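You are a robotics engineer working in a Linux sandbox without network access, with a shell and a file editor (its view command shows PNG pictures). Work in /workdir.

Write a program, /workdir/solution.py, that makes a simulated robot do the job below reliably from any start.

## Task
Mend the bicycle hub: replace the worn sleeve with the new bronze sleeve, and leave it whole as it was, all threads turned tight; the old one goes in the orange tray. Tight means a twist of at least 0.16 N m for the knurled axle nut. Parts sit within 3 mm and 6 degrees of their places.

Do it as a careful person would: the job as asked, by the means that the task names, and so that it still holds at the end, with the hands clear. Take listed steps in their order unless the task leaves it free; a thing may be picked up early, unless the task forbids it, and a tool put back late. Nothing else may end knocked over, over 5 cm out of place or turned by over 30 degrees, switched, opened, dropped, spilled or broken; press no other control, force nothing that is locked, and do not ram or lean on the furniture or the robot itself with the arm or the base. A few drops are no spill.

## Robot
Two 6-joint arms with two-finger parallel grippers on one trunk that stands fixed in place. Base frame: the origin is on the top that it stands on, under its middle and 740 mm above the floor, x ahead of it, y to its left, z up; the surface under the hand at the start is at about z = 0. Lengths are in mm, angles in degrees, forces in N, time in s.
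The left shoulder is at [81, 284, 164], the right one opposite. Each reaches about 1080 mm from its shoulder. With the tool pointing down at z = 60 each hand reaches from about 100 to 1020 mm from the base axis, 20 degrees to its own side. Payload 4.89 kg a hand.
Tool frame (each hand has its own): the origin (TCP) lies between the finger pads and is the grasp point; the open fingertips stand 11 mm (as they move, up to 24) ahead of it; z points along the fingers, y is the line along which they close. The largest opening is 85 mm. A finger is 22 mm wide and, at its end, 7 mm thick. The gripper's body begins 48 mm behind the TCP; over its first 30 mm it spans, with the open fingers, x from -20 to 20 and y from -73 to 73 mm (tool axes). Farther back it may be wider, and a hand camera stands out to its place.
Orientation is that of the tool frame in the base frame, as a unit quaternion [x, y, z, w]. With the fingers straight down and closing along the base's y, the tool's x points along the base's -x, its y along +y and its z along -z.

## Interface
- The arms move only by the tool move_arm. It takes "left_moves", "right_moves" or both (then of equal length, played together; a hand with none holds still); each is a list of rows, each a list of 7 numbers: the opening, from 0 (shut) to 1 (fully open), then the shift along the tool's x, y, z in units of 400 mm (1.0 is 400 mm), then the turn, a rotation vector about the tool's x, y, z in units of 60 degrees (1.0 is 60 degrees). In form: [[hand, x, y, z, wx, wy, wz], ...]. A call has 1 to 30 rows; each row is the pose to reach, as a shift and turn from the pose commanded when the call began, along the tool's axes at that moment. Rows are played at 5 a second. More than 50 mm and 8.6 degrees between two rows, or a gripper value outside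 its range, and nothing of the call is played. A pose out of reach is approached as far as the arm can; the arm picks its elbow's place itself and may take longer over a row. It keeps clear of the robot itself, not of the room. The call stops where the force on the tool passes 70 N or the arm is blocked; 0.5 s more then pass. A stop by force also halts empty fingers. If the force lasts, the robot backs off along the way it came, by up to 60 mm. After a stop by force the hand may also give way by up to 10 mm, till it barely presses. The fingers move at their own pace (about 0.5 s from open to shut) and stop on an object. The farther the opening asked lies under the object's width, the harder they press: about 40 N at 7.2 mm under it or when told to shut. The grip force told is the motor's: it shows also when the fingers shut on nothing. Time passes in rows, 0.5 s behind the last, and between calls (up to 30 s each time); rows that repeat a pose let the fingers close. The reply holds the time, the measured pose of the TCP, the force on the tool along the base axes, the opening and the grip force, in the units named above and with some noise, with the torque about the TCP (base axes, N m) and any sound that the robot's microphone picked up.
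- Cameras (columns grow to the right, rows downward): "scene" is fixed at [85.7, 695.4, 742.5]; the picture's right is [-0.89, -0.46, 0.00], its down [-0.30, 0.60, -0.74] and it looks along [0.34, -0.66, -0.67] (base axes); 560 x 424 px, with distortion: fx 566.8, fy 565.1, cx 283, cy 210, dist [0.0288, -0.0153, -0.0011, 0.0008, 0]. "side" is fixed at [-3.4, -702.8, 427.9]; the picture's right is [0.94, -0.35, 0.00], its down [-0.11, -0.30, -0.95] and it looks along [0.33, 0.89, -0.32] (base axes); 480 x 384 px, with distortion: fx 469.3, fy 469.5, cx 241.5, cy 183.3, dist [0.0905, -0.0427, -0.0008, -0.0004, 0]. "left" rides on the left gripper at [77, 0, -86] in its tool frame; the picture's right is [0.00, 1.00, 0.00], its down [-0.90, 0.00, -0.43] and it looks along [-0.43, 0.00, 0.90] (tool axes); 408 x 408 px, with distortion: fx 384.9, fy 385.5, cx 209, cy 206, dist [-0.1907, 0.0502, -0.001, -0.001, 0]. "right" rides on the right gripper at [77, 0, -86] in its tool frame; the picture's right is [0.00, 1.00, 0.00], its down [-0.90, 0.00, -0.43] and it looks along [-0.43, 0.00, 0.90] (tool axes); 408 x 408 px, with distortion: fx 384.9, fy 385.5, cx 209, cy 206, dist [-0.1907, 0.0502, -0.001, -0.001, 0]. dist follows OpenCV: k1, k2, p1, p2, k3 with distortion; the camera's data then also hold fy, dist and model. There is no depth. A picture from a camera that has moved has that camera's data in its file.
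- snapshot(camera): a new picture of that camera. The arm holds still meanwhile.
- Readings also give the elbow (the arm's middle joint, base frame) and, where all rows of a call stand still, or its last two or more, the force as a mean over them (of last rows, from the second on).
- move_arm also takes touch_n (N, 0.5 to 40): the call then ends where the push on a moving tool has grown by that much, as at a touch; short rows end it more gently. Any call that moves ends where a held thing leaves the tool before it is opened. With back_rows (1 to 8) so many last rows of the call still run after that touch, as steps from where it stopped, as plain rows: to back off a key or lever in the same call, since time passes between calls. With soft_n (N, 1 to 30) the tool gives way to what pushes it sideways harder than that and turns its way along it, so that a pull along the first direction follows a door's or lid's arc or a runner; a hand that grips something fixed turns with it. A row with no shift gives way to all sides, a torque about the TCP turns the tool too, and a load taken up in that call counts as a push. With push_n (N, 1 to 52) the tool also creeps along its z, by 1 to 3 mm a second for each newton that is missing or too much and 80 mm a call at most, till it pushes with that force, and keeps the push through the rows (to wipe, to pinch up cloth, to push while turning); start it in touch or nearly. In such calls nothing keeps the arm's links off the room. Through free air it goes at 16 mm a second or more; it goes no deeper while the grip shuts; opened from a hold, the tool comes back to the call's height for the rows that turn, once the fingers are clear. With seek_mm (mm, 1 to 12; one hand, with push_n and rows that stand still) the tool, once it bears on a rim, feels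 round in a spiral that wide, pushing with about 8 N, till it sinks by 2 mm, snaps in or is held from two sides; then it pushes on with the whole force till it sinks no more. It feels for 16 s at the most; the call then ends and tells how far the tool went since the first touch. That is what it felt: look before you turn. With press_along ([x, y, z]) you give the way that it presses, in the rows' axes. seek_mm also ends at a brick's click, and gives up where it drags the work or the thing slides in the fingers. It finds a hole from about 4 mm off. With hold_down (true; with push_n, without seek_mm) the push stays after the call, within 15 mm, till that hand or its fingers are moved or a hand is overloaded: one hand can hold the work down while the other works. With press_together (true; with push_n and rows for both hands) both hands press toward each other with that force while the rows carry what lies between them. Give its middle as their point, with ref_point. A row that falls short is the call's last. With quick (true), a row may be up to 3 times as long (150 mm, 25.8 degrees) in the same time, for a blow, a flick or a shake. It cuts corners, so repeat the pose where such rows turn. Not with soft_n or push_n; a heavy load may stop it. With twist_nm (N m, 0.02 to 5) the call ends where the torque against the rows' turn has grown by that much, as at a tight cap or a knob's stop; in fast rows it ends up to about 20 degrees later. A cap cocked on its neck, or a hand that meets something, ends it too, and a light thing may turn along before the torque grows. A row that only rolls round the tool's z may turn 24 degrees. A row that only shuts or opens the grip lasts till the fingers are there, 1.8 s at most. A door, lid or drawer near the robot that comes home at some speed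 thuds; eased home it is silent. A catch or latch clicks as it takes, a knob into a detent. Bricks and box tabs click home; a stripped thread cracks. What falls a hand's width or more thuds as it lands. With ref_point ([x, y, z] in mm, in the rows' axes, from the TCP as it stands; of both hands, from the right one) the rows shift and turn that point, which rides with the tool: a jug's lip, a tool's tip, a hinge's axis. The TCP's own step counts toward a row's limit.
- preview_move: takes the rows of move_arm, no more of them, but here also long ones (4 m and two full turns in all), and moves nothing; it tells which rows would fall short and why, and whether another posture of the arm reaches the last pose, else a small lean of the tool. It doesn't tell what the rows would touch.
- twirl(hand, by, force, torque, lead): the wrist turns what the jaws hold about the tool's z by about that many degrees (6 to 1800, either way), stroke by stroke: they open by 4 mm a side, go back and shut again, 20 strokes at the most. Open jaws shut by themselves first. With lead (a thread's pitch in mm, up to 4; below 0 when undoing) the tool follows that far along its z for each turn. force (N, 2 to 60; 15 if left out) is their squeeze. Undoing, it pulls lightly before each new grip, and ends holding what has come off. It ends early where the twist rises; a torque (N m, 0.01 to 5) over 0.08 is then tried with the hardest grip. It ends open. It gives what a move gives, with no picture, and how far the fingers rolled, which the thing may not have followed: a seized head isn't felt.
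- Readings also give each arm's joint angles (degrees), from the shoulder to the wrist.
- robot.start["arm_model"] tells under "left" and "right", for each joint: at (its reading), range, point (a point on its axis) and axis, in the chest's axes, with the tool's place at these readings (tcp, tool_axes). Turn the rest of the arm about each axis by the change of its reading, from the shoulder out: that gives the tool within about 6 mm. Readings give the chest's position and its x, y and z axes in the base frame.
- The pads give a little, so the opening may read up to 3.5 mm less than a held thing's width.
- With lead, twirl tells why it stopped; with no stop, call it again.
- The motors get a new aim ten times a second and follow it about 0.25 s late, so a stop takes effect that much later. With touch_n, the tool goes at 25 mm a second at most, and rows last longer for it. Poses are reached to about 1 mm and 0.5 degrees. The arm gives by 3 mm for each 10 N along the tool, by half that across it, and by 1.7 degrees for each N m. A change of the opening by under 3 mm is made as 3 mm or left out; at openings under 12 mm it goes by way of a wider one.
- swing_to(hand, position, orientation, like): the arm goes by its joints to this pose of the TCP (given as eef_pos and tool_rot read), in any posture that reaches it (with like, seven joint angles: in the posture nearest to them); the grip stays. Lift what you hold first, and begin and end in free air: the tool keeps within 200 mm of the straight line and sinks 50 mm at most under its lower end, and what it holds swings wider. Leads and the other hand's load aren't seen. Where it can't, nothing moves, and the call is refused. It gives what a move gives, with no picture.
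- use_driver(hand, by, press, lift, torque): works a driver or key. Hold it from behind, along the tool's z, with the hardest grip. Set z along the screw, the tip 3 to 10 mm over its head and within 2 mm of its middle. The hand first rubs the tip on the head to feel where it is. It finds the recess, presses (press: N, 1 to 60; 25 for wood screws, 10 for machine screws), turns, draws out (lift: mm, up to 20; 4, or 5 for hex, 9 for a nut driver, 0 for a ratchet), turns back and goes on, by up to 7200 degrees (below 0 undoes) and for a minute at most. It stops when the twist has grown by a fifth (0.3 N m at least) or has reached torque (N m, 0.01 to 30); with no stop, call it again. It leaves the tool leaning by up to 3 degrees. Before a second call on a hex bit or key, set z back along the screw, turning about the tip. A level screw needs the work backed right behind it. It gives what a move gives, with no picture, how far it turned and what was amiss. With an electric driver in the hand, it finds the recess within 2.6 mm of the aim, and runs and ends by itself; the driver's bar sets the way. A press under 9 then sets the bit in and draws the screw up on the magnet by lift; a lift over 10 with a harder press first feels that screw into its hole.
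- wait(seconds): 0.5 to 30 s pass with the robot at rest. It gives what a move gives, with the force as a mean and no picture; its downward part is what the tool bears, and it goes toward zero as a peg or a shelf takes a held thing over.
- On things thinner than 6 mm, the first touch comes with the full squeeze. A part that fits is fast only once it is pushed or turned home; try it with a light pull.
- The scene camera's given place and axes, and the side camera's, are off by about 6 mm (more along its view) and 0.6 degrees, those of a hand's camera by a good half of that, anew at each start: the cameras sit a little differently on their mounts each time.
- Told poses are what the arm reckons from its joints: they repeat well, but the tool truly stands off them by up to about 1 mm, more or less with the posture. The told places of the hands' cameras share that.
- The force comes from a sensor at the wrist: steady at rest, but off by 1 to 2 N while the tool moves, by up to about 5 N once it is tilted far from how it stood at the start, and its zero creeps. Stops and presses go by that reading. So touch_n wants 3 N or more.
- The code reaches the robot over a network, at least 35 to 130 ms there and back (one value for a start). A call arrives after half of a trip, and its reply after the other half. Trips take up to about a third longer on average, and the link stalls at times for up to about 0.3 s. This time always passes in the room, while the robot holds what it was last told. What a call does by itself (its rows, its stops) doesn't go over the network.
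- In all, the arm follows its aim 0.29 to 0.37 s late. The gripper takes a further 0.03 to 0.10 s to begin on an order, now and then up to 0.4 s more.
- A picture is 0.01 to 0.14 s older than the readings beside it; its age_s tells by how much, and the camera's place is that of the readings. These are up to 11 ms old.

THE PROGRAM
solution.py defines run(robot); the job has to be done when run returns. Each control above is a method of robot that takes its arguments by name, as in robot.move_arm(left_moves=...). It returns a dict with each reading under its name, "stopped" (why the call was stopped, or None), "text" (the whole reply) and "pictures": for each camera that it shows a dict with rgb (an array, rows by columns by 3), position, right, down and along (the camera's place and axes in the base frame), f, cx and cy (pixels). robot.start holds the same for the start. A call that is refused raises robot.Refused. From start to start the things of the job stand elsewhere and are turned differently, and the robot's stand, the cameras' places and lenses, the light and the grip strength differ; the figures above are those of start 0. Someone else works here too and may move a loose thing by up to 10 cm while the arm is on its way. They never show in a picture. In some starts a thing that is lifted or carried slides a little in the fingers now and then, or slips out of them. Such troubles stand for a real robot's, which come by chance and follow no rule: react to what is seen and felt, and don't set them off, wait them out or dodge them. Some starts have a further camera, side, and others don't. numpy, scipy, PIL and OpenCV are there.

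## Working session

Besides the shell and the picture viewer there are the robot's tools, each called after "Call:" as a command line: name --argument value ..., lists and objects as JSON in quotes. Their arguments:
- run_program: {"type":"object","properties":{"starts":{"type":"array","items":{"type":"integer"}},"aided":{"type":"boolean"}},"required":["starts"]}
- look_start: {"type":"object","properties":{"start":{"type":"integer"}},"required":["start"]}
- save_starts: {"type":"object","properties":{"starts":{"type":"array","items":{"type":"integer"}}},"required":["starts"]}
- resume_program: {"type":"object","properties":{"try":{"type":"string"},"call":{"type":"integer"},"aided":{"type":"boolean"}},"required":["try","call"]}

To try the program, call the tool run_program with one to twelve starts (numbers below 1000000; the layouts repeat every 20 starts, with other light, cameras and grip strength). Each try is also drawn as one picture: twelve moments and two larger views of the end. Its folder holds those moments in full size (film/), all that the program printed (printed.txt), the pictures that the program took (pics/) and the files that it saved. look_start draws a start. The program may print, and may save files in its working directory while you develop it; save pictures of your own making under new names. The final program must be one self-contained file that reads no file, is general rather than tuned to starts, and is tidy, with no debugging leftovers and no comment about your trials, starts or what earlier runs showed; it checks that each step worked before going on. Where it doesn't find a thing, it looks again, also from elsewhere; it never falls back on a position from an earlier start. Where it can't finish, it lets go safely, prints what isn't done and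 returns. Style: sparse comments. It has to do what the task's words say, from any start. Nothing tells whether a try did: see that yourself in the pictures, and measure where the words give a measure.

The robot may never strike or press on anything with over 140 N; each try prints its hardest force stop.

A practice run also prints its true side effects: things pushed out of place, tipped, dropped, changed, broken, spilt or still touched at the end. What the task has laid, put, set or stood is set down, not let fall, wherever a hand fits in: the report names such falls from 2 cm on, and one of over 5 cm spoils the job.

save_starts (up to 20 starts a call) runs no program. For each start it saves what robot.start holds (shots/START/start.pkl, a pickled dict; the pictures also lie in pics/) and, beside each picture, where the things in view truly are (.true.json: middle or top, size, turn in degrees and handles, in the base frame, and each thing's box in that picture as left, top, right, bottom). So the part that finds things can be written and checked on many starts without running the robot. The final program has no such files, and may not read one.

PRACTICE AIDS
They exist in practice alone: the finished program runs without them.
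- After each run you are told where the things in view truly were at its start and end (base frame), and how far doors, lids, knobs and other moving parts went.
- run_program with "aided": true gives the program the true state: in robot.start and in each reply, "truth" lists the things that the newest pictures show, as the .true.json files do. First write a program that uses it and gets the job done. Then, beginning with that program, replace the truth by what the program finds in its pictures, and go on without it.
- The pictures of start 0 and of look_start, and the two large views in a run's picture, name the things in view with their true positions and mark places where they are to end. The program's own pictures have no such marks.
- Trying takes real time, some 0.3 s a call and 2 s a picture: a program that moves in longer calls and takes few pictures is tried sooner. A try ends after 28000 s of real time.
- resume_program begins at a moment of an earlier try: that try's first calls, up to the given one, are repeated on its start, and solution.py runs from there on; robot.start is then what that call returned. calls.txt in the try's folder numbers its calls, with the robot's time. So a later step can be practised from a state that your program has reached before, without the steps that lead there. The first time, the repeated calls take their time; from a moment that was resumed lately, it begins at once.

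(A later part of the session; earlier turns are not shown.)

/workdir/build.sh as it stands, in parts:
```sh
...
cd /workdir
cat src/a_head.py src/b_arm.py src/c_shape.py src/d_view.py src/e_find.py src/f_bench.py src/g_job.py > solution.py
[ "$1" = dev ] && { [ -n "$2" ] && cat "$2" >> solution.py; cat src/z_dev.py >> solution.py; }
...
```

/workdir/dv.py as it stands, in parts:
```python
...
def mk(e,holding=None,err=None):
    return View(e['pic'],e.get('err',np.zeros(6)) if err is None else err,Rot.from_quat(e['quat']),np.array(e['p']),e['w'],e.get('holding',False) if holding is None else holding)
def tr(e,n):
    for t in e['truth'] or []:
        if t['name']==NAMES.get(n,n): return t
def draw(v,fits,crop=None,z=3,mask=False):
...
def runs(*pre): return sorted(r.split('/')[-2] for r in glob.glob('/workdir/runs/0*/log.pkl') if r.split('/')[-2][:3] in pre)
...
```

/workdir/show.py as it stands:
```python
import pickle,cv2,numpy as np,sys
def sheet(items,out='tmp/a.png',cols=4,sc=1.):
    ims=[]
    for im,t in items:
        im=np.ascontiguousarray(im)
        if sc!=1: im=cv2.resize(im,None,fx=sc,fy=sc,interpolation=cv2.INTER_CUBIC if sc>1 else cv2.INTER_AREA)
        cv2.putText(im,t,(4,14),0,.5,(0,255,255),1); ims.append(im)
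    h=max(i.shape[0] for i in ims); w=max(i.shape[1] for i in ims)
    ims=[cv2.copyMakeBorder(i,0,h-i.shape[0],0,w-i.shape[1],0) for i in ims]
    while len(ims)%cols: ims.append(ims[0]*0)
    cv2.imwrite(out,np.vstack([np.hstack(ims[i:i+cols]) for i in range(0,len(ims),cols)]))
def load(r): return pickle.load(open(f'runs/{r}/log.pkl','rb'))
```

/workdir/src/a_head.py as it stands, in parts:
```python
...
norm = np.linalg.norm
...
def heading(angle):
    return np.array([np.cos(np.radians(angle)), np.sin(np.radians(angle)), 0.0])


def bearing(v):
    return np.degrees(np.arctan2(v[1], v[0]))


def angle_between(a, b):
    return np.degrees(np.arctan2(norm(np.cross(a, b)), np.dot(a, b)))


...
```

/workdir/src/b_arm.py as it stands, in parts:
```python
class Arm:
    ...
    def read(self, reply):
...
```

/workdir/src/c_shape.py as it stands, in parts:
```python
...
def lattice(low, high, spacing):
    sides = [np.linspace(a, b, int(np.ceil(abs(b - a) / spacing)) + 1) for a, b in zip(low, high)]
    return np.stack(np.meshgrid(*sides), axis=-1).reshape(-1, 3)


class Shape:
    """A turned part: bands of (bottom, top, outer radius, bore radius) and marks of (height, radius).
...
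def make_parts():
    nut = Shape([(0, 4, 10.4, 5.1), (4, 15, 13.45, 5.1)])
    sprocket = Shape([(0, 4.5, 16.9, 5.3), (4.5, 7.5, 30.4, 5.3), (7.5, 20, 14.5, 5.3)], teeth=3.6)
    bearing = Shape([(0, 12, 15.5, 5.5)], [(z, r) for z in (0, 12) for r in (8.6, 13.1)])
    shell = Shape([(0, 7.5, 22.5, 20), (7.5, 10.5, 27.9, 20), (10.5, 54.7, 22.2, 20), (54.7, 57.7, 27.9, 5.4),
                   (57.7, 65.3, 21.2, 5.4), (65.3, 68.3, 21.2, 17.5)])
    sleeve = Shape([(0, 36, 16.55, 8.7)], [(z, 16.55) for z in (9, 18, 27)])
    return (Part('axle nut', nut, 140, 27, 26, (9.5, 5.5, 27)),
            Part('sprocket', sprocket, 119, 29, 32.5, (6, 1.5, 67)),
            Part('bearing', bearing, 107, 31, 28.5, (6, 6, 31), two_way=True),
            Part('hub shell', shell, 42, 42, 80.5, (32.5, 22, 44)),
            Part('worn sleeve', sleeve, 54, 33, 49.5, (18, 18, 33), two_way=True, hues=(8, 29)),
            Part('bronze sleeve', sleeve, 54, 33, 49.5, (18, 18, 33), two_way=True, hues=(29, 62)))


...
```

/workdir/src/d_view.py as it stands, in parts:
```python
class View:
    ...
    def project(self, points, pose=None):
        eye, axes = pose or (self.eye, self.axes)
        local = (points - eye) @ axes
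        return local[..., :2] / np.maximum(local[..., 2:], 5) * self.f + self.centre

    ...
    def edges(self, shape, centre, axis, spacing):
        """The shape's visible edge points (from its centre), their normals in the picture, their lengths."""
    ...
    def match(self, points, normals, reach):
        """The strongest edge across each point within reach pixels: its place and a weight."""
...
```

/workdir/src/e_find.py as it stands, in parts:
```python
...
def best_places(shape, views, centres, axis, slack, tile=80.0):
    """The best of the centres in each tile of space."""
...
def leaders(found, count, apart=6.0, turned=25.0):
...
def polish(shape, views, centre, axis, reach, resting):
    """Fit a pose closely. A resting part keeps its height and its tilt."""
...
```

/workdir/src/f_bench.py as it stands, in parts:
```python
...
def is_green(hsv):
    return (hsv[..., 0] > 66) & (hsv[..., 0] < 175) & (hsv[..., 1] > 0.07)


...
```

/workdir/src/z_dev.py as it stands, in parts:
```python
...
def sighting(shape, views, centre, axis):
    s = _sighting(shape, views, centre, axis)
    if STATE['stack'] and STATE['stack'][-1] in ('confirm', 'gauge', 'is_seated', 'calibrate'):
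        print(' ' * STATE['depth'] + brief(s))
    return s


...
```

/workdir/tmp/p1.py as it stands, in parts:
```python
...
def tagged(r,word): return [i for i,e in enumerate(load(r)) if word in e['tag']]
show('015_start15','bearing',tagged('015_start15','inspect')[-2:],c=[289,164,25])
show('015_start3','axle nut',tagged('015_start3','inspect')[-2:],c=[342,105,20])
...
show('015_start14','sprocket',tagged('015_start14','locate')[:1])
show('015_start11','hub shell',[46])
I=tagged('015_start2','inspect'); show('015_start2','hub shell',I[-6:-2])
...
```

View /workdir/tmp/a.png

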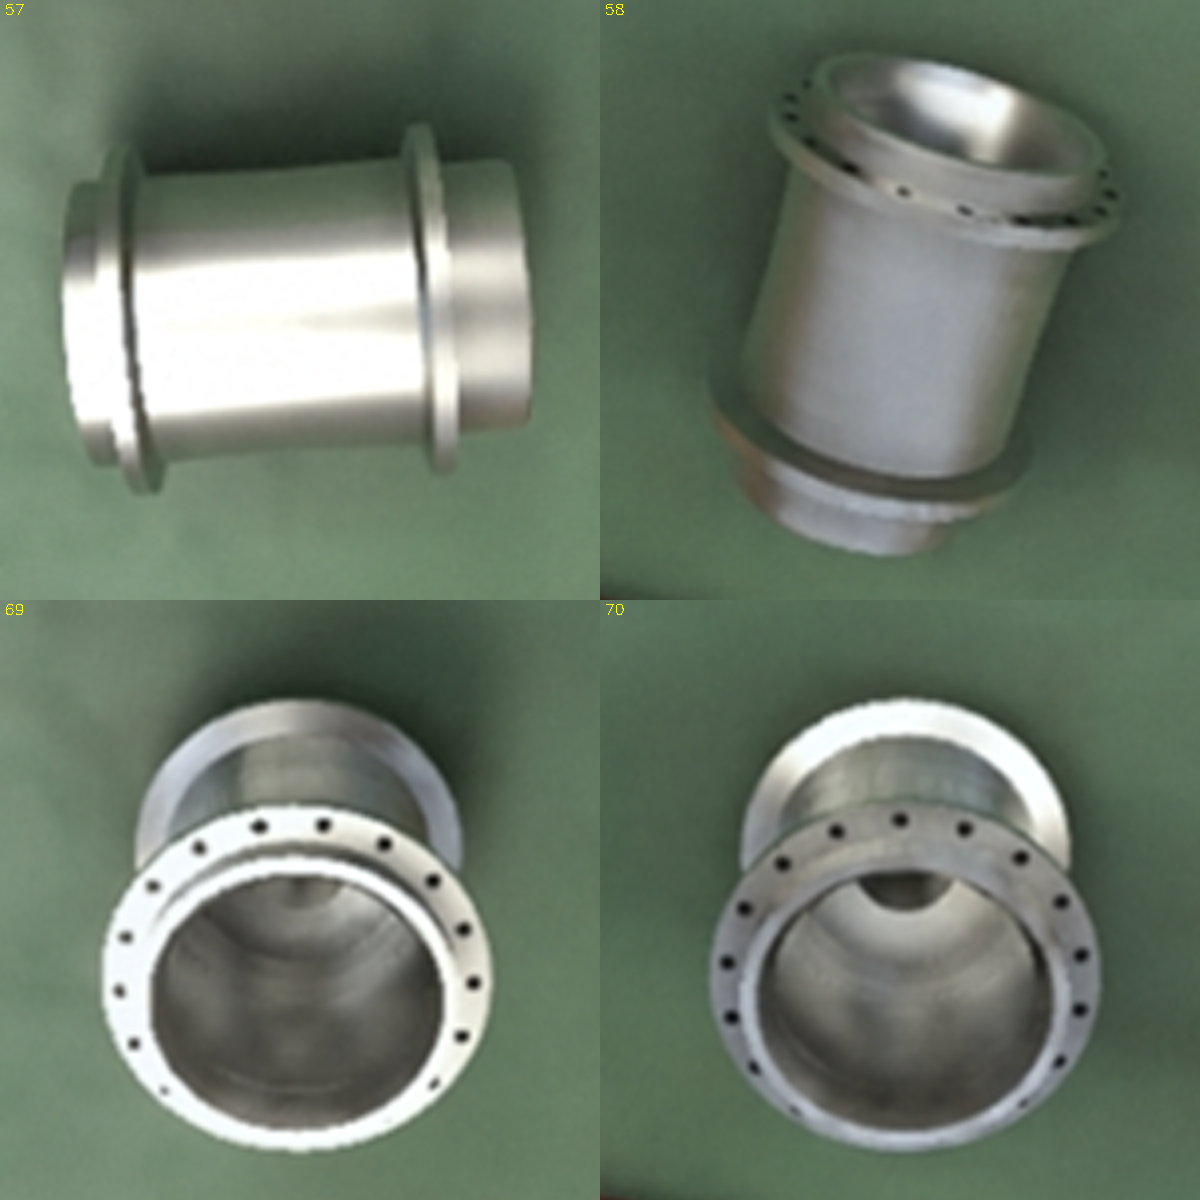

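```bash
cd /workdir && cat > tmp/fit_shell.py <<'E'
exec(open('dv.py').read())
def mkshape(p):
    z1,t1,z2,t2,R,rb,rl,ru,bore,rr,dr=p
    H=68.0
    return Shape([(0,z1,rl,bore),(z1,z1+t1,R,bore),(z1+t1,z2,rb,bore),(z2,z2+t2,R,5.4),(z2+t2,H-dr,ru,5.4),(H-dr,H,ru,rr)])
p=np.array([6.3,2.8,53.5,2.8,27.7,22.2,22.5,21.2,20,17.5,3.0])
groups=[]
for r in runs('013','015'):
    L=load(r); B=pickle.load(open(f'runs/{r}/bench.pkl','rb'))
    G={}
    for i,e in enumerate(L):
        t=tr(e,'hub shell')
        if t and not e['holding'] and t['centre'][2]<45 and t['tilt'] in (0,90,180) and norm(np.array(e['pic']['position'])-t['centre'])<270 and ('inspect' in e['tag'] or 'confirm' in e['tag']) and e['err'].any():
            G.setdefault((tuple(t['centre']),t['tilt']),[]).append(i)
    for (c,tilt),I in G.items():
        if len(I)>=2: groups.append([r,I,[mk(L[i]) for i in I[:3]],np.array(c),tilt])
sh=mkshape(p)
poses=[]
for r,I,views,c,tilt in groups:
    axes=[Z] if tilt==0 else [-Z] if tilt==180 else [heading(a) for a in range(0,360,12)]
    f=[polish(sh,views,s.centre,s.axis,2,True) for s in leaders([s for a in axes for s in best_places(sh,views,lattice(c-[4,4,0],c+[4,4,0],1),a,1.)],4)]
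    f=sorted(f,key=lambda s:-s.score)
    print(r,I,c,tilt,[(round(s.quality,2),s.centre,round(bearing(s.axis))) for s in f[:2]])
    poses.append([f[0].centre,f[0].axis])
def tot(p):
    sh=mkshape(p); return np.array([sighting(sh,g[2],c,a).quality for g,(c,a) in zip(groups,poses)])
for it in range(4):
    sh=mkshape(p)
    for k,g in enumerate(groups):
        s=polish(sh,g[2],*poses[k],1,True); poses[k]=[s.centre,s.axis]
    for j in range(len(p)):
        ds=np.array([-1,-.5,-.25,0,.25,.5,1])*(1 if it<2 else .6)
        sc=[]
        for d in ds:
            q=p.copy(); q[j]+=d; sc.append(tot(q).mean() if q[j]>0.5 else -1)
        p[j]+=ds[int(np.argmax(sc))]
    print(np.round(p,2).tolist(),np.round(tot(p),2).tolist())
pickle.dump((p,poses,[(g[0],g[1]) for g in groups]),open('tmp/shell.pkl','wb'))
E
OMP_NUM_THREADS=1 timeout 570 python tmp/fit_shell.py
```

```text
(no output)
```

```bash
cd /workdir; ls -la tmp/fit_shell.py tmp/shell.pkl; ps aux | grep python | head; du -sh runs/015_start2/log.pkl; free -g
```

```text
-rw-r--r-- 1 agent agent 1963 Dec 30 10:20 tmp/fit_shell.py
agent     5296  0.0  0.0   4320  2672 ?        S    11:41   0:00 grep python
39M	runs/015_start2/log.pkl
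               total        used        free      shared  buff/cache   available
Mem:               3           0           3           0           0           3
Swap:              0           0           0ls: cannot access 'tmp/shell.pkl': No such file or directory
```

```bash
cd /workdir && cat > tmp/fit_shell.py <<'E'
exec(open('dv.py').read())
def mkshape(p):
    z1,t1,z2,t2,R,rb,rl,ru,bore,rr,dr=p
    H=68.0
    return Shape([(0,z1,rl,bore),(z1,z1+t1,R,bore),(z1+t1,z2,rb,bore),(z2,z2+t2,R,5.4),(z2+t2,H-dr,ru,5.4),(H-dr,H,ru,rr)])
p=np.array([6.3,2.8,53.5,2.8,27.7,22.2,22.5,21.2,20,17.5,3.0])
groups=[]
for r in ('013_start0','015_start2','015_start17','015_start19','015_start1','015_start11'):
    L=load(r)
    G={}
    for i,e in enumerate(L):
        t=tr(e,'hub shell')
        if t and not e['holding'] and t['centre'][2]<45 and t['tilt'] in (0,90,180) and norm(np.array(e['pic']['position'])-t['centre'])<270 and ('inspect' in e['tag'] or 'confirm' in e['tag']) and e['err'].any():
            G.setdefault((tuple(t['centre']),t['tilt']),[]).append(i)
    n={0:0,90:0,180:0}
    for (c,tilt),I in G.items():
        if len(I)>=2 and n[tilt]<2: n[tilt]+=1; groups.append([r,I,[mk(L[i]) for i in I[:2]],np.array(c),tilt])
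    del L
print(len(groups),flush=True)
sh=mkshape(p)
poses=[]
for r,I,views,c,tilt in groups:
    axes=[Z] if tilt==0 else [-Z] if tilt==180 else [heading(a) for a in range(0,360,12)]
    t0=time.time()
    f=[polish(sh,views,s.centre,s.axis,2,True) for s in leaders([s for a in axes for s in best_places(sh,views,lattice(c-[4,4,0],c+[4,4,0],1),a,1.)],3)]
    f=sorted(f,key=lambda s:-s.score)
    print(r,I,c,tilt,[(round(s.quality,2),s.centre,round(bearing(s.axis))) for s in f[:2]],round(time.time()-t0,1),flush=True)
    poses.append([f[0].centre,f[0].axis])
def tot(p):
    sh=mkshape(p); out=[]
    for g,(c,a) in zip(groups,poses):
        q=[]
        for v in g[2]:
            pts,n,l=v.edges(sh,c,a,2.5); px,w=v.match(c+pts,n,1.2); q.append((w*l).sum()/l.sum())
        out.append(np.mean(q))
    return np.array(out)
for it in range(3):
    sh=mkshape(p)
    for k,g in enumerate(groups):
        s=polish(sh,g[2],*poses[k],1,True); poses[k]=[s.centre,s.axis]
    for j in range(len(p)):
        ds=np.array([-.8,-.35,0,.35,.8])*(1 if it<2 else .5)
        sc=[]
        for d in ds:
            q=p.copy(); q[j]+=d; sc.append(tot(q).mean() if q[j]>0.5 else -1)
        p[j]+=ds[int(np.argmax(sc))]
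    print(np.round(p,2).tolist(),np.round(tot(p),2).tolist(),flush=True)
    pickle.dump((p,poses,[(g[0],g[1]) for g in groups]),open('tmp/shell.pkl','wb'))
E
OMP_NUM_THREADS=1 OPENBLAS_NUM_THREADS=1 timeout 280 python -u tmp/fit_shell.py
```

```text
16
013_start0 [14, 15, 16] [ -34. -245.   28.] 90 [(np.float64(0.45), array([ -35.1, -245.6,   28. ]), -64), (np.float64(0.27), array([ -37.4, -240.7,   28. ]), 116)] 3.2
013_start0 [18, 19, 20] [ 100. -177.   28.] 90 [(np.float64(0.39), array([  99.5, -177.5,   28. ]), 30), (np.float64(0.21), array([  94.8, -180.2,   28. ]), -150)] 3.5
013_start0 [23, 24, 25] [  96. -184.   34.] 0 [(np.float64(0.54), array([  95.7, -184.3,   34. ]), 0)] 1.4
013_start0 [29, 31, 39] [  97. -181.   34.] 0 [(np.float64(0.0), array([  91., -187.,   34.]), 0)] 1.5
015_start2 [18, 30, 38] [163. 120.  34.] 0 [(np.float64(0.0), array([157., 114.,  34.]), 0)] 1.3
015_start2 [41, 42, 43, 45, 46, 47] [193.   5.  34.] 180 [(np.float64(0.36), array([193. ,   5.8,  34. ]), 0)] 1.2
015_start2 [49, 50, 51] [165. 131.  27.] 90 [(np.float64(0.34), array([165.1, 131.8,  27. ]), 1), (np.float64(0.23), array([159.6, 131.4,  27. ]), -179)] 2.3
015_start2 [53, 54, 55] [164. 116.  34.] 180 [(np.float64(0.37), array([163.8, 116.9,  34. ]), 0)] 1.0
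015_start2 [57, 58, 59] [166. 124.  28.] 90 [(np.float64(0.32), array([165.6, 124.4,  28. ]), 1), (np.float64(0.18), array([160.1, 124.4,  28. ]), -179)] 2.3
015_start17 [31, 33, 34, 35] [ 429. -126.   34.] 0 [(np.float64(0.56), array([ 429.1, -126.5,   34. ]), 0)] 0.9
015_start17 [40, 41, 42] [ 458. -163.   28.] 90 [(np.float64(0.3), array([ 457.7, -163.4,   28. ]), -52), (np.float64(0.12), array([ 454.4, -159. ,   28. ]), 128)] 2.3
015_start17 [45, 48, 50, 51, 52] [254.  -7.  34.] 0 [(np.float64(0.2), array([254.5,  -6.8,  34. ]), 0)] 0.8
015_start19 [18, 19, 20] [265.  45.  28.] 90 [(np.float64(0.42), array([265.5,  45.1,  28. ]), 173), (np.float64(0.28), array([270.9,  44.7,  28. ]), -7)] 2.6
015_start19 [22, 23, 24] [ 407. -151.   34.] 0 [(np.float64(0.5), array([ 407.2, -150.8,   34. ]), 0)] 1.3
015_start1 [26, 30, 34, 36, 41] [131. 139.  34.] 0 [(np.float64(0.01), array([133.7, 140.4,  34. ]), 0)] 1.0
015_start11 [28, 32, 35, 36, 37, 41] [142. 142.  34.] 0 [(np.float64(0.17), array([142.7, 141.6,  34. ]), 0)] 0.9
[6.3, 2.8, 53.5, 2.8, 28.05, 22.2, 22.85, 21.2, 20.35, 17.5, 2.2] [0.59, 0.55, 0.68, 0.0, 0.0, 0.61, 0.54, 0.64, 0.54, 0.55, 0.52, 0.16, 0.58, 0.65, 0.01, 0.13]
[6.3, 2.8, 53.5, 2.8, 28.05, 22.55, 22.85, 21.55, 20.7, 17.5, 3.0] [0.61, 0.57, 0.67, 0.0, 0.0, 0.63, 0.53, 0.69, 0.55, 0.55, 0.54, 0.16, 0.6, 0.64, 0.02, 0.14]
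[6.3, 2.97, 53.32, 2.97, 28.22, 22.55, 22.85, 21.38, 20.7, 17.5, 3.0] [0.61, 0.57, 0.68, 0.0, 0.0, 0.63, 0.53, 0.69, 0.55, 0.56, 0.54, 0.17, 0.61, 0.63, 0.02, 0.14]
```

```bash
cd /workdir && python - <<'E'
s=open('src/c_shape.py').read()
a=s.index("    shell = Shape(");b=s.index("    sleeve = Shape(")
s=s[:a]+"""    shell = Shape([(0, 6.3, 22.7, 20.4), (6.3, 9.2, 27.9, 20.4), (9.2, 53.4, 22.3, 20.4), (53.4, 56.3, 27.9, 5.4),
                   (56.3, 65, 21.3, 5.4), (65, 68, 21.3, 17.5)])
"""+s[b:]
s=s.replace("(32.5, 22, 44)","(31.3, 22, 44)")
open('src/c_shape.py','w').write(s)
E
cat > tmp/drops.py <<'E'
exec(open('dv.py').read())
import re
rows=[]
for r in runs('011','012','013','014','015'):
    txt=open(f'runs/{r}/log.txt').read().splitlines()
    L=load(r); B=pickle.load(open(f'runs/{r}/bench.pkl','rb'))
    n=0; drop=False
    for k,l in enumerate(txt):
        m=re.match(r' *#(\d+)',l)
        if m: n=int(m.group(1))
        if l.startswith('DROP'): drop=True
        m=re.match(r'the (.*) slipped out of the fingers; trying',l)
        if m:
            name=m.group(1)
            I=[i for i,e in enumerate(L) if e['n']>n]
            ts=[(i,tr(L[i],name)) for i in I[:8] if tr(L[i],name)]
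            last=[x for x in txt[:k] if re.match(r' *#\d+ t',x)][-1]
            p=re.search(r'p\[(.*?)\]',last).group(1)
            if ts:
                t=ts[0][1]; rel=np.array(t['centre'])-B['hub']
                print(r,'inj ' if drop else 'REAL',f'{name:14s}','hand',p,'pic',I[0],'->',t['centre'],'tilt',t['tilt'],'from hub',round(norm(rel[:2])))
                rows.append((r,name,I[0],t['centre'],t['tilt']))
            else: print(r,'inj ' if drop else 'REAL',name,'hand',p,'pic',I[:1],'not seen')
            drop=False
    del L
pickle.dump(rows,open('tmp/drops.pkl','wb'))
E
OMP_NUM_THREADS=1 timeout 280 python -u tmp/drops.py
```

```text
Traceback (most recent call last):
  File "/workdir/tmp/drops.py", line 6, in <module>
    L=load(r); B=pickle.load(open(f'runs/{r}/bench.pkl','rb'))
                             ~~~~^^^^^^^^^^^^^^^^^^^^^^^^^^^^
FileNotFoundError: [Errno 2] No such file or directory: 'runs/011_start2/bench.pkl'
```

```bash
cd /workdir && sed -i "s/runs('011','012','013','014','015')/runs('012','013','014','015')/" tmp/drops.py && OMP_NUM_THREADS=1 timeout 280 python -u tmp/drops.py; ls runs/011_start2 runs/010_start1; grep -h -i "slip\|left the\|leaves" runs/01[01]_*/printed.txt | head -20
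```

```text
013_start0 REAL hub shell      hand   96.7 -181.6  248.3 pic 13 -> [-34.0, -245.0, 28.0] tilt 90 from hub 484
013_start10 REAL sprocket       hand 431.4 165.9 114.4 pic 32 -> [432.0, 165.0, 10.0] tilt 0 from hub 177
013_start4 REAL bronze sleeve  hand 154.2 102.9 186.3 pic 19 -> [159.0, 75.0, 17.0] tilt 90 from hub 116
013_start4 REAL bronze sleeve  hand 118.5 138.6  89.2 pic 23 -> [133.0, 181.0, 17.0] tilt 90 from hub 123
013_start4 REAL bearing        hand 381.3  91.  100.5 pic 45 -> [381.0, 90.0, 6.0] tilt 0 from hub 142
013_start4 REAL bearing        hand 381.   90.6 105.  pic 49 -> [381.0, 93.0, 6.0] tilt 0 from hub 141
015_start1 inj  hub shell      hand 128.9 139.4 248.5 pic 17 -> [244.0, 144.0, 130.0] tilt 34 from hub 6
015_start1 inj  bronze sleeve  hand 349.  139.1 215.3 pic 32 -> [349.0, 140.0, 18.0] tilt 0 from hub 100
015_start11 inj  hub shell      hand 128.1 139.  248.2 pic 17 -> [255.0, 151.0, 130.0] tilt 32 from hub 7
015_start11 inj  bronze sleeve  hand 193.6  46.5 214.9 pic 34 -> [196.0, 46.0, 18.0] tilt 0 from hub 114
015_start12 inj  sprocket       hand 331.4 281.1 199.3 pic 13 -> [287.0, 127.0, 10.0] tilt 180 from hub 92
015_start12 inj  hub shell      hand 200.1  96.4 248.5 pic 26 -> [201.0, 97.0, 76.0] tilt 0 from hub 1
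015_start12 inj  worn sleeve    hand 236.6 -63.1 217.2 pic 36 -> [259.0, -6.0, 17.0] tilt 90 from hub 119
015_start13 inj  hub shell      hand 376.2  56.5 248.  pic 24 -> [378.0, -277.0, 28.0] tilt 90 from hub 396
015_start14 inj  sprocket       hand 315.8 265.4 199.3 pic 13 -> [289.0, 191.0, 10.0] tilt 180 from hub 102
015_start15 inj  bearing        hand 333.9  27.1 194.8 pic 15 -> [337.0, -144.0, 16.0] tilt 90 from hub 303
015_start16 inj  bearing        hand 332.2 283.9 195.3 pic 15 -> [331.0, 201.0, 6.0] tilt 0 from hub 98
015_start16 inj  worn sleeve    hand 248.9 147.7 217.9 pic 25 -> [250.0, 147.0, 72.0] tilt 0 from hub 1
015_start17 inj  bronze sleeve  hand 226.2 -23.4 216.  pic 24 -> [227.0, -23.0, 18.0] tilt 0 from hub 172
015_start17 inj  hub shell      hand  428.3 -126.   245.6 pic 37 -> [458.0, -163.0, 28.0] tilt 90 from hub 373
015_start17 inj  axle nut       hand 379.1 205.4 191.7 pic 67 -> [402.0, 246.0, 8.0] tilt 180 from hub 181
015_start18 inj  bronze sleeve  hand 248.5 146.5 215.1 pic 24 -> [399.0, 99.0, 17.0] tilt 90 from hub 157
015_start18 inj  bearing        hand 351.4  11.7 195.7 pic 45 -> [348.0, 10.0, 6.0] tilt 0 from hub 169
015_start19 inj  hub shell      hand  412.6 -149.6  248.4 pic 17 -> [265.0, 45.0, 28.0] tilt 90 from hub 103
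015_start19 REAL worn sleeve    hand 250.4 147.3 218.1 pic 29 -> [250.0, 147.0, 72.0] tilt 1 from hub 0
015_start19 inj  bronze sleeve  hand 176.3  28.  215.5 pic 46 -> [176.0, 28.0, 18.0] tilt 0 from hub 140
015_start19 REAL bronze sleeve  hand 176.1  28.7 168.  pic 53 -> [169.0, 19.0, 18.0] tilt 0 from hub 151
015_start2 inj  bronze sleeve  hand 299.4  47.4 215.3 pic 24 -> [376.0, -101.0, 17.0] tilt 90 from hub 167
015_start2 inj  hub shell      hand 162.3 120.8 246.5 pic 40 -> [193.0, 5.0, 34.0] tilt 180 from hub 115
015_start3 inj  axle nut       hand 162.8 121.4 191.  pic 18 -> [274.0, 99.0, 138.0] tilt 45 from hub 26
runs/010_start1:
calls.txt
film
film.png
log.pkl
log.txt
pics
printed.txt
solution.py

runs/011_start2:
calls.txt
film
film.png
log.pkl
log.txt
pics
printed.txt
solution.py
```

```bash
cd /workdir && cat > tmp/p4.py <<'E'
exec(open('dv.py').read())
def fg(v):
    tone=cv2.GaussianBlur(np.log(v.rgb.astype(np.float32)+25),(0,0),1.0)
    tint=tone[...,[0,2]]-tone[...,1:2]
    g=is_green(v.hsv)&(v.valid>0)
    t0=np.median(tint[g],axis=0)
    along=(tint@t0)/(t0@t0); across=(tint@np.array([-t0[1],t0[0]]))/(t0@t0)
    lum=tone[...,1]-np.median(tone[...,1][g])
    return along,across,lum,t0
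items=[]
for r,i in (('015_start13',25),('015_start14',13),('015_start15',16),('015_start17',46),('013_start0',13),('015_start3',18)):
    e=load(r)[i]; v=mk(e); al,ac,lum,t0=fg(v); print(r,np.round(t0,2).tolist())
    im=draw(v,[],None,1,True)
    m=np.uint8(np.clip(np.hypot(1-al,ac),0,1)*255)
    items+= [(im,f'{r} {i}'),(cv2.applyColorMap(m,cv2.COLORMAP_JET),'')]
sheet(items,cols=4,sc=.85)
E
rm -f tmp/a.png; OMP_NUM_THREADS=1 python tmp/p4.py
```

```text
015_start13 [-0.17000000178813934, -0.14000000059604645]
015_start14 [-0.07999999821186066, -0.20999999344348907]
015_start15 [-0.10000000149011612, -0.23999999463558197]
015_start17 [-0.11999999731779099, -0.1899999976158142]
013_start0 [-0.10999999940395355, -0.18000000715255737]
015_start3 [-0.1899999976158142, -0.12999999523162842]
```

View /workdir/tmp/a.png

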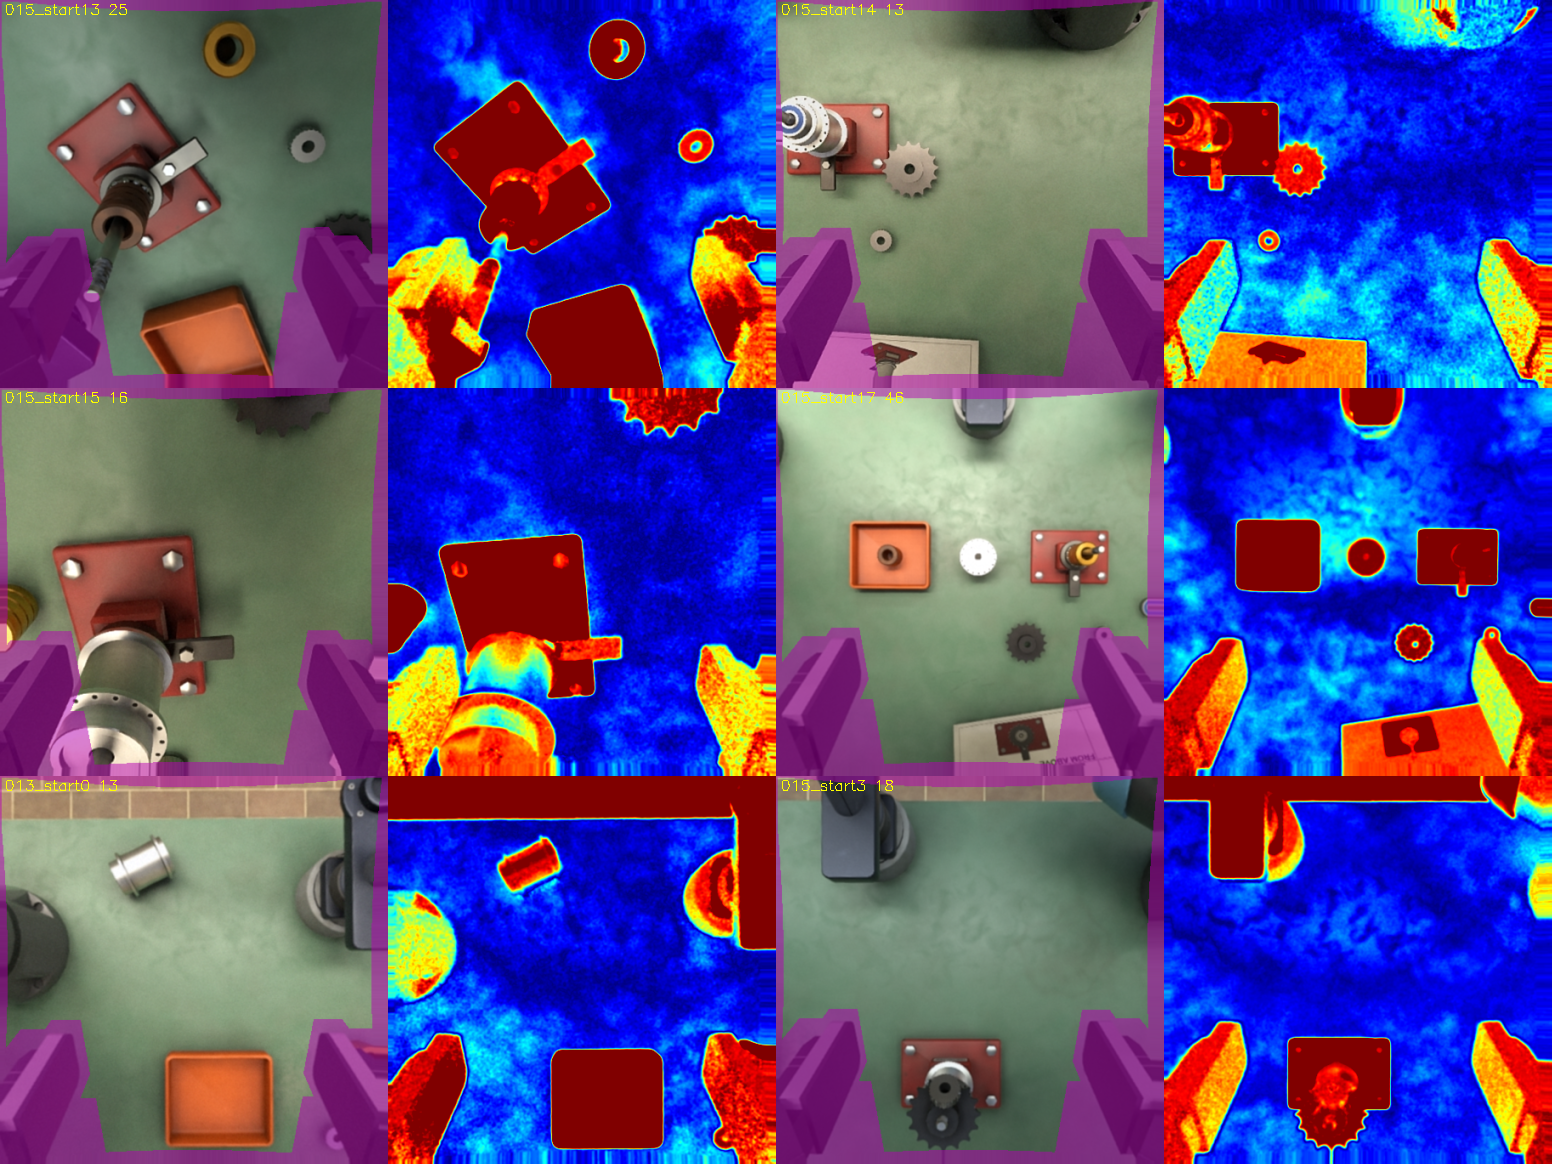

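```bash
cd /workdir && for r in 11 12 13 14 15 17; do echo "== $r"; cat runs/015_start$r/printed.txt | cut -c1-110 | uniq -c | head -14; done; grep -n "! look\|! travel" runs/015_start1[2-7]/log.txt | head -8
```

```text
== 11
      1 DROP ('hub shell', 'take_off') 0 5
      1 the hub shell slipped out of the fingers; trying again
      1 DROP ('bronze sleeve', 'slide_on') 5 9
      1 the bronze sleeve slipped out of the fingers; trying again
      8 the hand was stopped on its way; trying again
      1 Stopped: too much trouble with the hub shell. Not done: fit the hub shell; fit the bearing; fit the sprocket; 
      1 calls 866 t 783 cpu 348 pics 54
== 12
      1 DROP ('sprocket', 'take_off') 1 9
      1 the sprocket slipped out of the fingers; trying again
      1 DROP ('hub shell', 'take_off') 1 7
      1 the hub shell slipped out of the fingers; trying again
      1 DROP ('worn sleeve', 'discard') 3 8
      1 the worn sleeve slipped out of the fingers; trying again
      1 the hand was stopped on its way; trying again
      1 The hub is mended and the worn sleeve is in the tray.
      1 calls 652 t 1194 cpu 234 pics 111
== 13
      1 DROP ('hub shell', 'take_off') 3 9
      1 the hub shell slipped out of the fingers; trying again
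      7 the hand was stopped on its way; trying again
      1 Stopped: too much trouble with the hub shell. Not done: take off the hub shell; put the worn sleeve in the tra
      1 calls 1395 t 772 cpu 193 pics 44
== 14
      1 DROP ('sprocket', 'take_off') 3 7
      1 the sprocket slipped out of the fingers; trying again
      1 Stopped: the sprocket lies where the hand cannot take it. Not done: take off the sprocket; take off the bearin
      1 calls 195 t 270 cpu 38 pics 25
== 15
      1 DROP ('bearing', 'take_off') 1 5
      1 the bearing slipped out of the fingers; trying again
      1 Stopped: the bearing lies where the hand cannot take it. Not done: take off the bearing; take off the hub shel
      1 calls 128 t 233 cpu 21 pics 18
== 17
      1 DROP ('bronze sleeve', 'slide_on') 0 9
      1 the bronze sleeve slipped out of the fingers; trying again
      1 DROP ('hub shell', 'slide_on') 2 9
      1 the hub shell slipped out of the fingers; trying again
      2 the hand was stopped on its way; trying again
      1 DROP ('axle nut', 'screw_on') 4 9
      1 the axle nut slipped out of the fingers; trying again
      1 Stopped: the axle nut could not be picked up. Not done: screw the axle nut on tight; put the worn sleeve in th
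      1 calls 698 t 1265 cpu 177 pics 107
runs/015_start12/log.txt:762:  ! look Blocked('the hand was stopped on its way')
runs/015_start13/log.txt:788:  ! look Blocked('the hand was stopped on its way')
runs/015_start13/log.txt:954:  ! look Blocked('the hand was stopped on its way')
runs/015_start13/log.txt:1120:  ! look Blocked('the hand was stopped on its way')
runs/015_start13/log.txt:1286:  ! look Blocked('the hand was stopped on its way')
runs/015_start13/log.txt:1452:  ! look Blocked('the hand was stopped on its way')
runs/015_start13/log.txt:1618:  ! look Blocked('the hand was stopped on its way')
runs/015_start13/log.txt:1784:  ! look Blocked('the hand was stopped on its way')
```

```bash
cd /workdir && f(){ grep -v "preview short" $1 | sed -n "$2" | sed 's/  \+/ /g' | cut -c1-190; }; n=$(grep -v "preview short" runs/015_start13/log.txt | grep -n "! look" | head -1 | cut -d: -f1); f runs/015_start13/log.txt "$((n-22)),$((n+8))p"; echo ....; n=$(grep -v "preview short" runs/015_start11/log.txt | grep -n "! [a-z_]* Blocked" | head -1 | cut -d: -f1); f runs/015_start11/log.txt "$((n-18)),$((n+8))p"; echo ....;  n=$(grep -v "preview short" runs/015_start12/log.txt | grep -n "! look" | head -1 | cut -d: -f1); f runs/015_start12/log.txt "$((n-10)),$((n+4))p"
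```

```text
 > look [[152.3 48. 81.2], 246.96]
 < look = None cpu 0.2 
 < inspect = False cpu 0.4 ['<hub shell None [0.0, 0.0, 1.0]>']
 > look [[ 540. -260. 0.], 560.00, 25.60, 0, [<axle nut [281.4 -8.4 7.5] [0.0, 0.0, 1.0]>, <sprocket [ 265.6 -120.4 10. ] [0.0, 0.0, 1.0]>, <bearing [249.9 183.6 6. ] [0.0, 0.0, 1.0]>, <hub 
 < look = None cpu 0.3 
 > look [[560. 400. 0.], 560.00, 25.60, 0, [<axle nut [281.4 -8.4 7.5] [0.0, 0.0, 1.0]>, <sprocket [ 265.6 -120.4 10. ] [0.0, 0.0, 1.0]>, <bearing [249.9 183.6 6. ] [0.0, 0.0, 1.0]>, <hub sh
 < look = None cpu 0.2 
 > look [[ 40. -170. 0.], 560.00, 25.60, 0, [<axle nut [281.4 -8.4 7.5] [0.0, 0.0, 1.0]>, <sprocket [ 265.6 -120.4 10. ] [0.0, 0.0, 1.0]>, <bearing [249.9 183.6 6. ] [0.0, 0.0, 1.0]>, <hub s
 < look = None cpu 0.1 
 > look [[ 330. -440. 0.], 560.00, 25.60, 0, [<axle nut [281.4 -8.4 7.5] [0.0, 0.0, 1.0]>, <sprocket [ 265.6 -120.4 10. ] [0.0, 0.0, 1.0]>, <bearing [249.9 183.6 6. ] [0.0, 0.0, 1.0]>, <hub 
 < look = None cpu 0.2 
 > look [[330. 560. 0.], 560.00, 25.60, 0, [<axle nut [281.4 -8.4 7.5] [0.0, 0.0, 1.0]>, <sprocket [ 265.6 -120.4 10. ] [0.0, 0.0, 1.0]>, <bearing [249.9 183.6 6. ] [0.0, 0.0, 1.0]>, <hub sh
 < look = None cpu 0.2 
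 > look [[100. 700. 0.], 560.00, 25.60, 0, [<axle nut [281.4 -8.4 7.5] [0.0, 0.0, 1.0]>, <sprocket [ 265.6 -120.4 10. ] [0.0, 0.0, 1.0]>, <bearing [249.9 183.6 6. ] [0.0, 0.0, 1.0]>, <hub sh
 < look = None cpu 0.2 
 > look [[376.2 56.5 0. ], 430, 25.60, -90, [<axle nut [281.4 -8.4 7.5] [0.0, 0.0, 1.0]>, <sprocket [ 265.6 -120.4 10. ] [0.0, 0.0, 1.0]>, <bearing [249.9 183.6 6. ] [0.0, 0.0, 1.0]>, <hub s
 < look = None cpu 0.2 
 > look [[150.5 47.6 85. ], 330]
 #501 t612 l n6 p[-151.9 25.6 265.9] R(-35 [-10. -15. 0.]) q6 74 w85.1 F[-0.6 -0.4 -1.4] T0.04 
 #502 t613 l n9 p[-90.2 40.1 265.9] R(-36 [-11. -14. 0.]) q6 65 w85.1 F[-0.8 -0.8 -1.2] T0.09 
 #503 t614 l n7 p[-90.4 40. 265.9] R(-36 [-11. -14. 0.]) q6 65 w85.1 F[-0.8 -0.6 -1.2] T0.07 
 #504 t615 l n7 p[-90.4 40.1 265.9] R(-36 [-11. -14. 0.]) q6 65 w85.1 F[-0.8 -0.7 -1.3] T0.08 
 ! look Blocked('the hand was stopped on its way')
 ! locate Blocked('the hand was stopped on its way')
! take_off Blocked('the hand was stopped on its way')
the hand was stopped on its way; trying again
> back_off []
 #505 t616 l n1 p[-90.4 40. 265.9] R(-36 [-11. -14. 0.]) q6 65 w85.1 F[-1.1 -0.6 -1.5] T0.08 
 #506 t617 l n6 p[-90.1 39.9 268. ] R(-36 [-11. -14. 0.]) q6 65 w85.1 F[-1.3 -0.4 -0.7] T0.06 
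< back_off = None cpu 0.0 
> take_off [<hub shell None [0.0, 0.0, 1.0]>]
....
 > leaning_poses [<hub shell None [0.0, 0.0, 1.0]>, [view, view, view], [249.7 146.5 95. ], [85 95 90], 2.50]
 < leaning_poses = [] cpu 72.2 
 > look [[ 60. 170. 0.], 560.00, 25.60, 0, [<axle nut [380.6 202.5 7.5] [0.0, 0.0, 1.0]>, <sprocket [380.6 26.5 10. ] [0.0, 0.0, 1.0]>, <bearing [333.3 282.5 6. ] [0.0, 0.0, 1.0]>, <hub shel
 #258 t553 l n10 p[369.4 190.5 449. ] R(-160 [-6. 17. 0.]) q6 -151 w84.8 F[ 0.6 0.7 -0.6] T0.0 
 #259 t558 l n20 p[102.8 165.2 448.9] R(-8 [-0. 25. 0.]) q6 23 w84.8 F[1.6 0.2 0.5] T0.01 
 #260 t559 l n1 p[ 92.4 170.4 448.7] R(0 [ 0. 25. -0.]) q6 31 w84.8 F[1.5 0.1 0.2] T-0.02 
 #261 PIC 46
 truth hub shell [142.0, 142.0, 34.0] tilt 0 [0.0, 68.0]
 < look = view cpu 0.1 
 > candidates [<hub shell None [0.0, 0.0, 1.0]>, view]
 > resting_poses [<hub shell None [0.0, 0.0, 1.0]>, [view], arr(12839, 3), 2.00, 20]
 < resting_poses = [S(133 q0.18 [-94.5 -18.1 34.1] [0.0, 0.0, -1.0]), S(164 q0.22 [-95.7 -18.2 34.1] [0.0, 0.0, 1.0]), S(110 q0.17 [142.7 141.7 34.1] [0.0, 0.0, 1.0]), S(113 q0.17 [142.1 141
 < candidates = [S(164 q0.22 [-95.7 -18.2 34.1] [0.0, 0.0, 1.0]), S(113 q0.17 [142.1 141.8 34.1] [0.0, 0.0, -1.0])] cpu 7.3 
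 > inspect [<hub shell None [0.0, 0.0, 1.0]>, S(164 q0.22 [-95.7 -18.2 34.1] [0.0, 0.0, 1.0])]
 > look [[-95.7 -18.2 34.1], 246.96]
 #272 t571 l n13 p[-42. 67.8 449.2] R(-45 [-11. 3. 0.]) q6 37 w84.8 F[ 0.5 0.4 -0.7] T0.0 
 #273 t572 l n4 p[-42. 67.8 449.1] R(-45 [-11. 3. 0.]) q6 37 w84.8 F[ 0.5 0.2 -0.8] T-0.01 
 #274 t573 l n4 p[-42. 67.8 449.1] R(-45 [-11. 3. 0.]) q6 37 w84.8 F[ 0.6 0.5 -0.9] T0.0 
 ! look Blocked('the hand was stopped on its way')
 ! inspect Blocked('the hand was stopped on its way')
 ! locate Blocked('the hand was stopped on its way')
 ! pick Blocked('the hand was stopped on its way')
 ! fetch Blocked('the hand was stopped on its way')
 ! bring_over_axle Blocked('the hand was stopped on its way')
! slide_on Blocked('the hand was stopped on its way')
the hand was stopped on its way; trying again
> back_off []
....
 #354 PIC 61
 < look = view cpu 0.0 
 > candidates [<worn sleeve None [0.0, 0.0, 1.0]>, view]
 > resting_poses [<worn sleeve None [0.0, 0.0, 1.0]>, [view], arr(4781, 3), 2.00, 20]
 < resting_poses = [] cpu 1.1 
 < candidates = [] cpu 1.1 
 > look [[560. 400. 0.], 560.00, 25.60, 0, [<axle nut [331. 169.2 7.5] [0.0, 0.0, 1.0]>, <sprocket [331. 281.2 10. ] [0.0, 0.0, 1.0]>, <bearing [ 110.4 -182.8 6. ] [0.0, 0.0, 1.0]>, <hub she
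 #356 t667 l n7 p[ 400.7 -316.5 530.3] R(60 [-35. 20. 0.]) q6 109 w85.2 F[ 0.5 -0.4 -1.5] T-0.07 
 #357 t668 l n2 p[ 400.2 -314.4 535.1] R(60 [-35. 20. 0.]) q6 109 w85.2 F[ 0.6 -0.7 -1.7] T-0.09 
 #358 t669 l n2 p[ 400.2 -314.1 537.1] R(60 [-35. 20. 0.]) q6 109 w85.2 F[ 0.9 -0.2 -0.9] T-0.1 
 ! look Blocked('the hand was stopped on its way')
 ! locate Blocked('the hand was stopped on its way')
! discard Blocked('the hand was stopped on its way')
the hand was stopped on its way; trying again
> back_off []
```

View /workdir/start0/pics/000_scene.png

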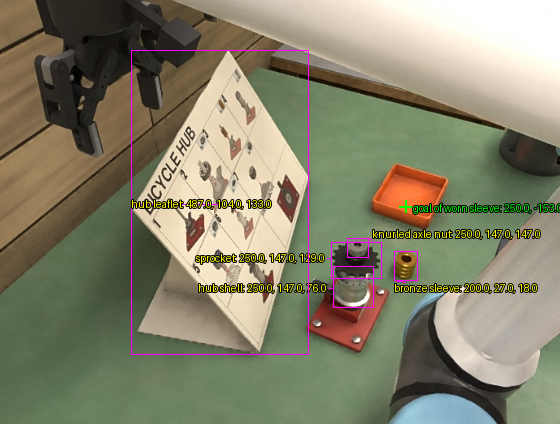

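```bash
cd /workdir && cat > tmp/p5.py <<'E'
exec(open('dv.py').read())
items=[]
for r in ('015_start13','013_start0','015_start11'):
    L=load(r)
    for i,e in enumerate(L):
        pic=e['pic']; d=np.array([0,0,150])-pic['position']
        if angle_between(d,pic['along'])<27 and len(items)<8:
            v=mk(e); im=draw(v,[],None,1)
            for z in (0,100,200,300,400):
                u=v.project(np.array([0,0,z])); cv2.circle(im,tuple(np.int32(u)),3,(0,0,255),-1); cv2.putText(im,str(z),tuple(np.int32(u)+4),0,.4,(0,255,255))
                P=v.project(np.array([[40,40,z],[40,-40,z],[-40,-40,z],[-40,40,z]]))
                cv2.polylines(im,[np.int32(P)],True,(255,255,0),1)
            items.append((im,f'{r} {i} {np.round(pic["position"])}'))
sheet(items,cols=4,sc=.85)
E
rm -f tmp/a.png; OMP_NUM_THREADS=1 python tmp/p5.py
```

```text
(no output)
```

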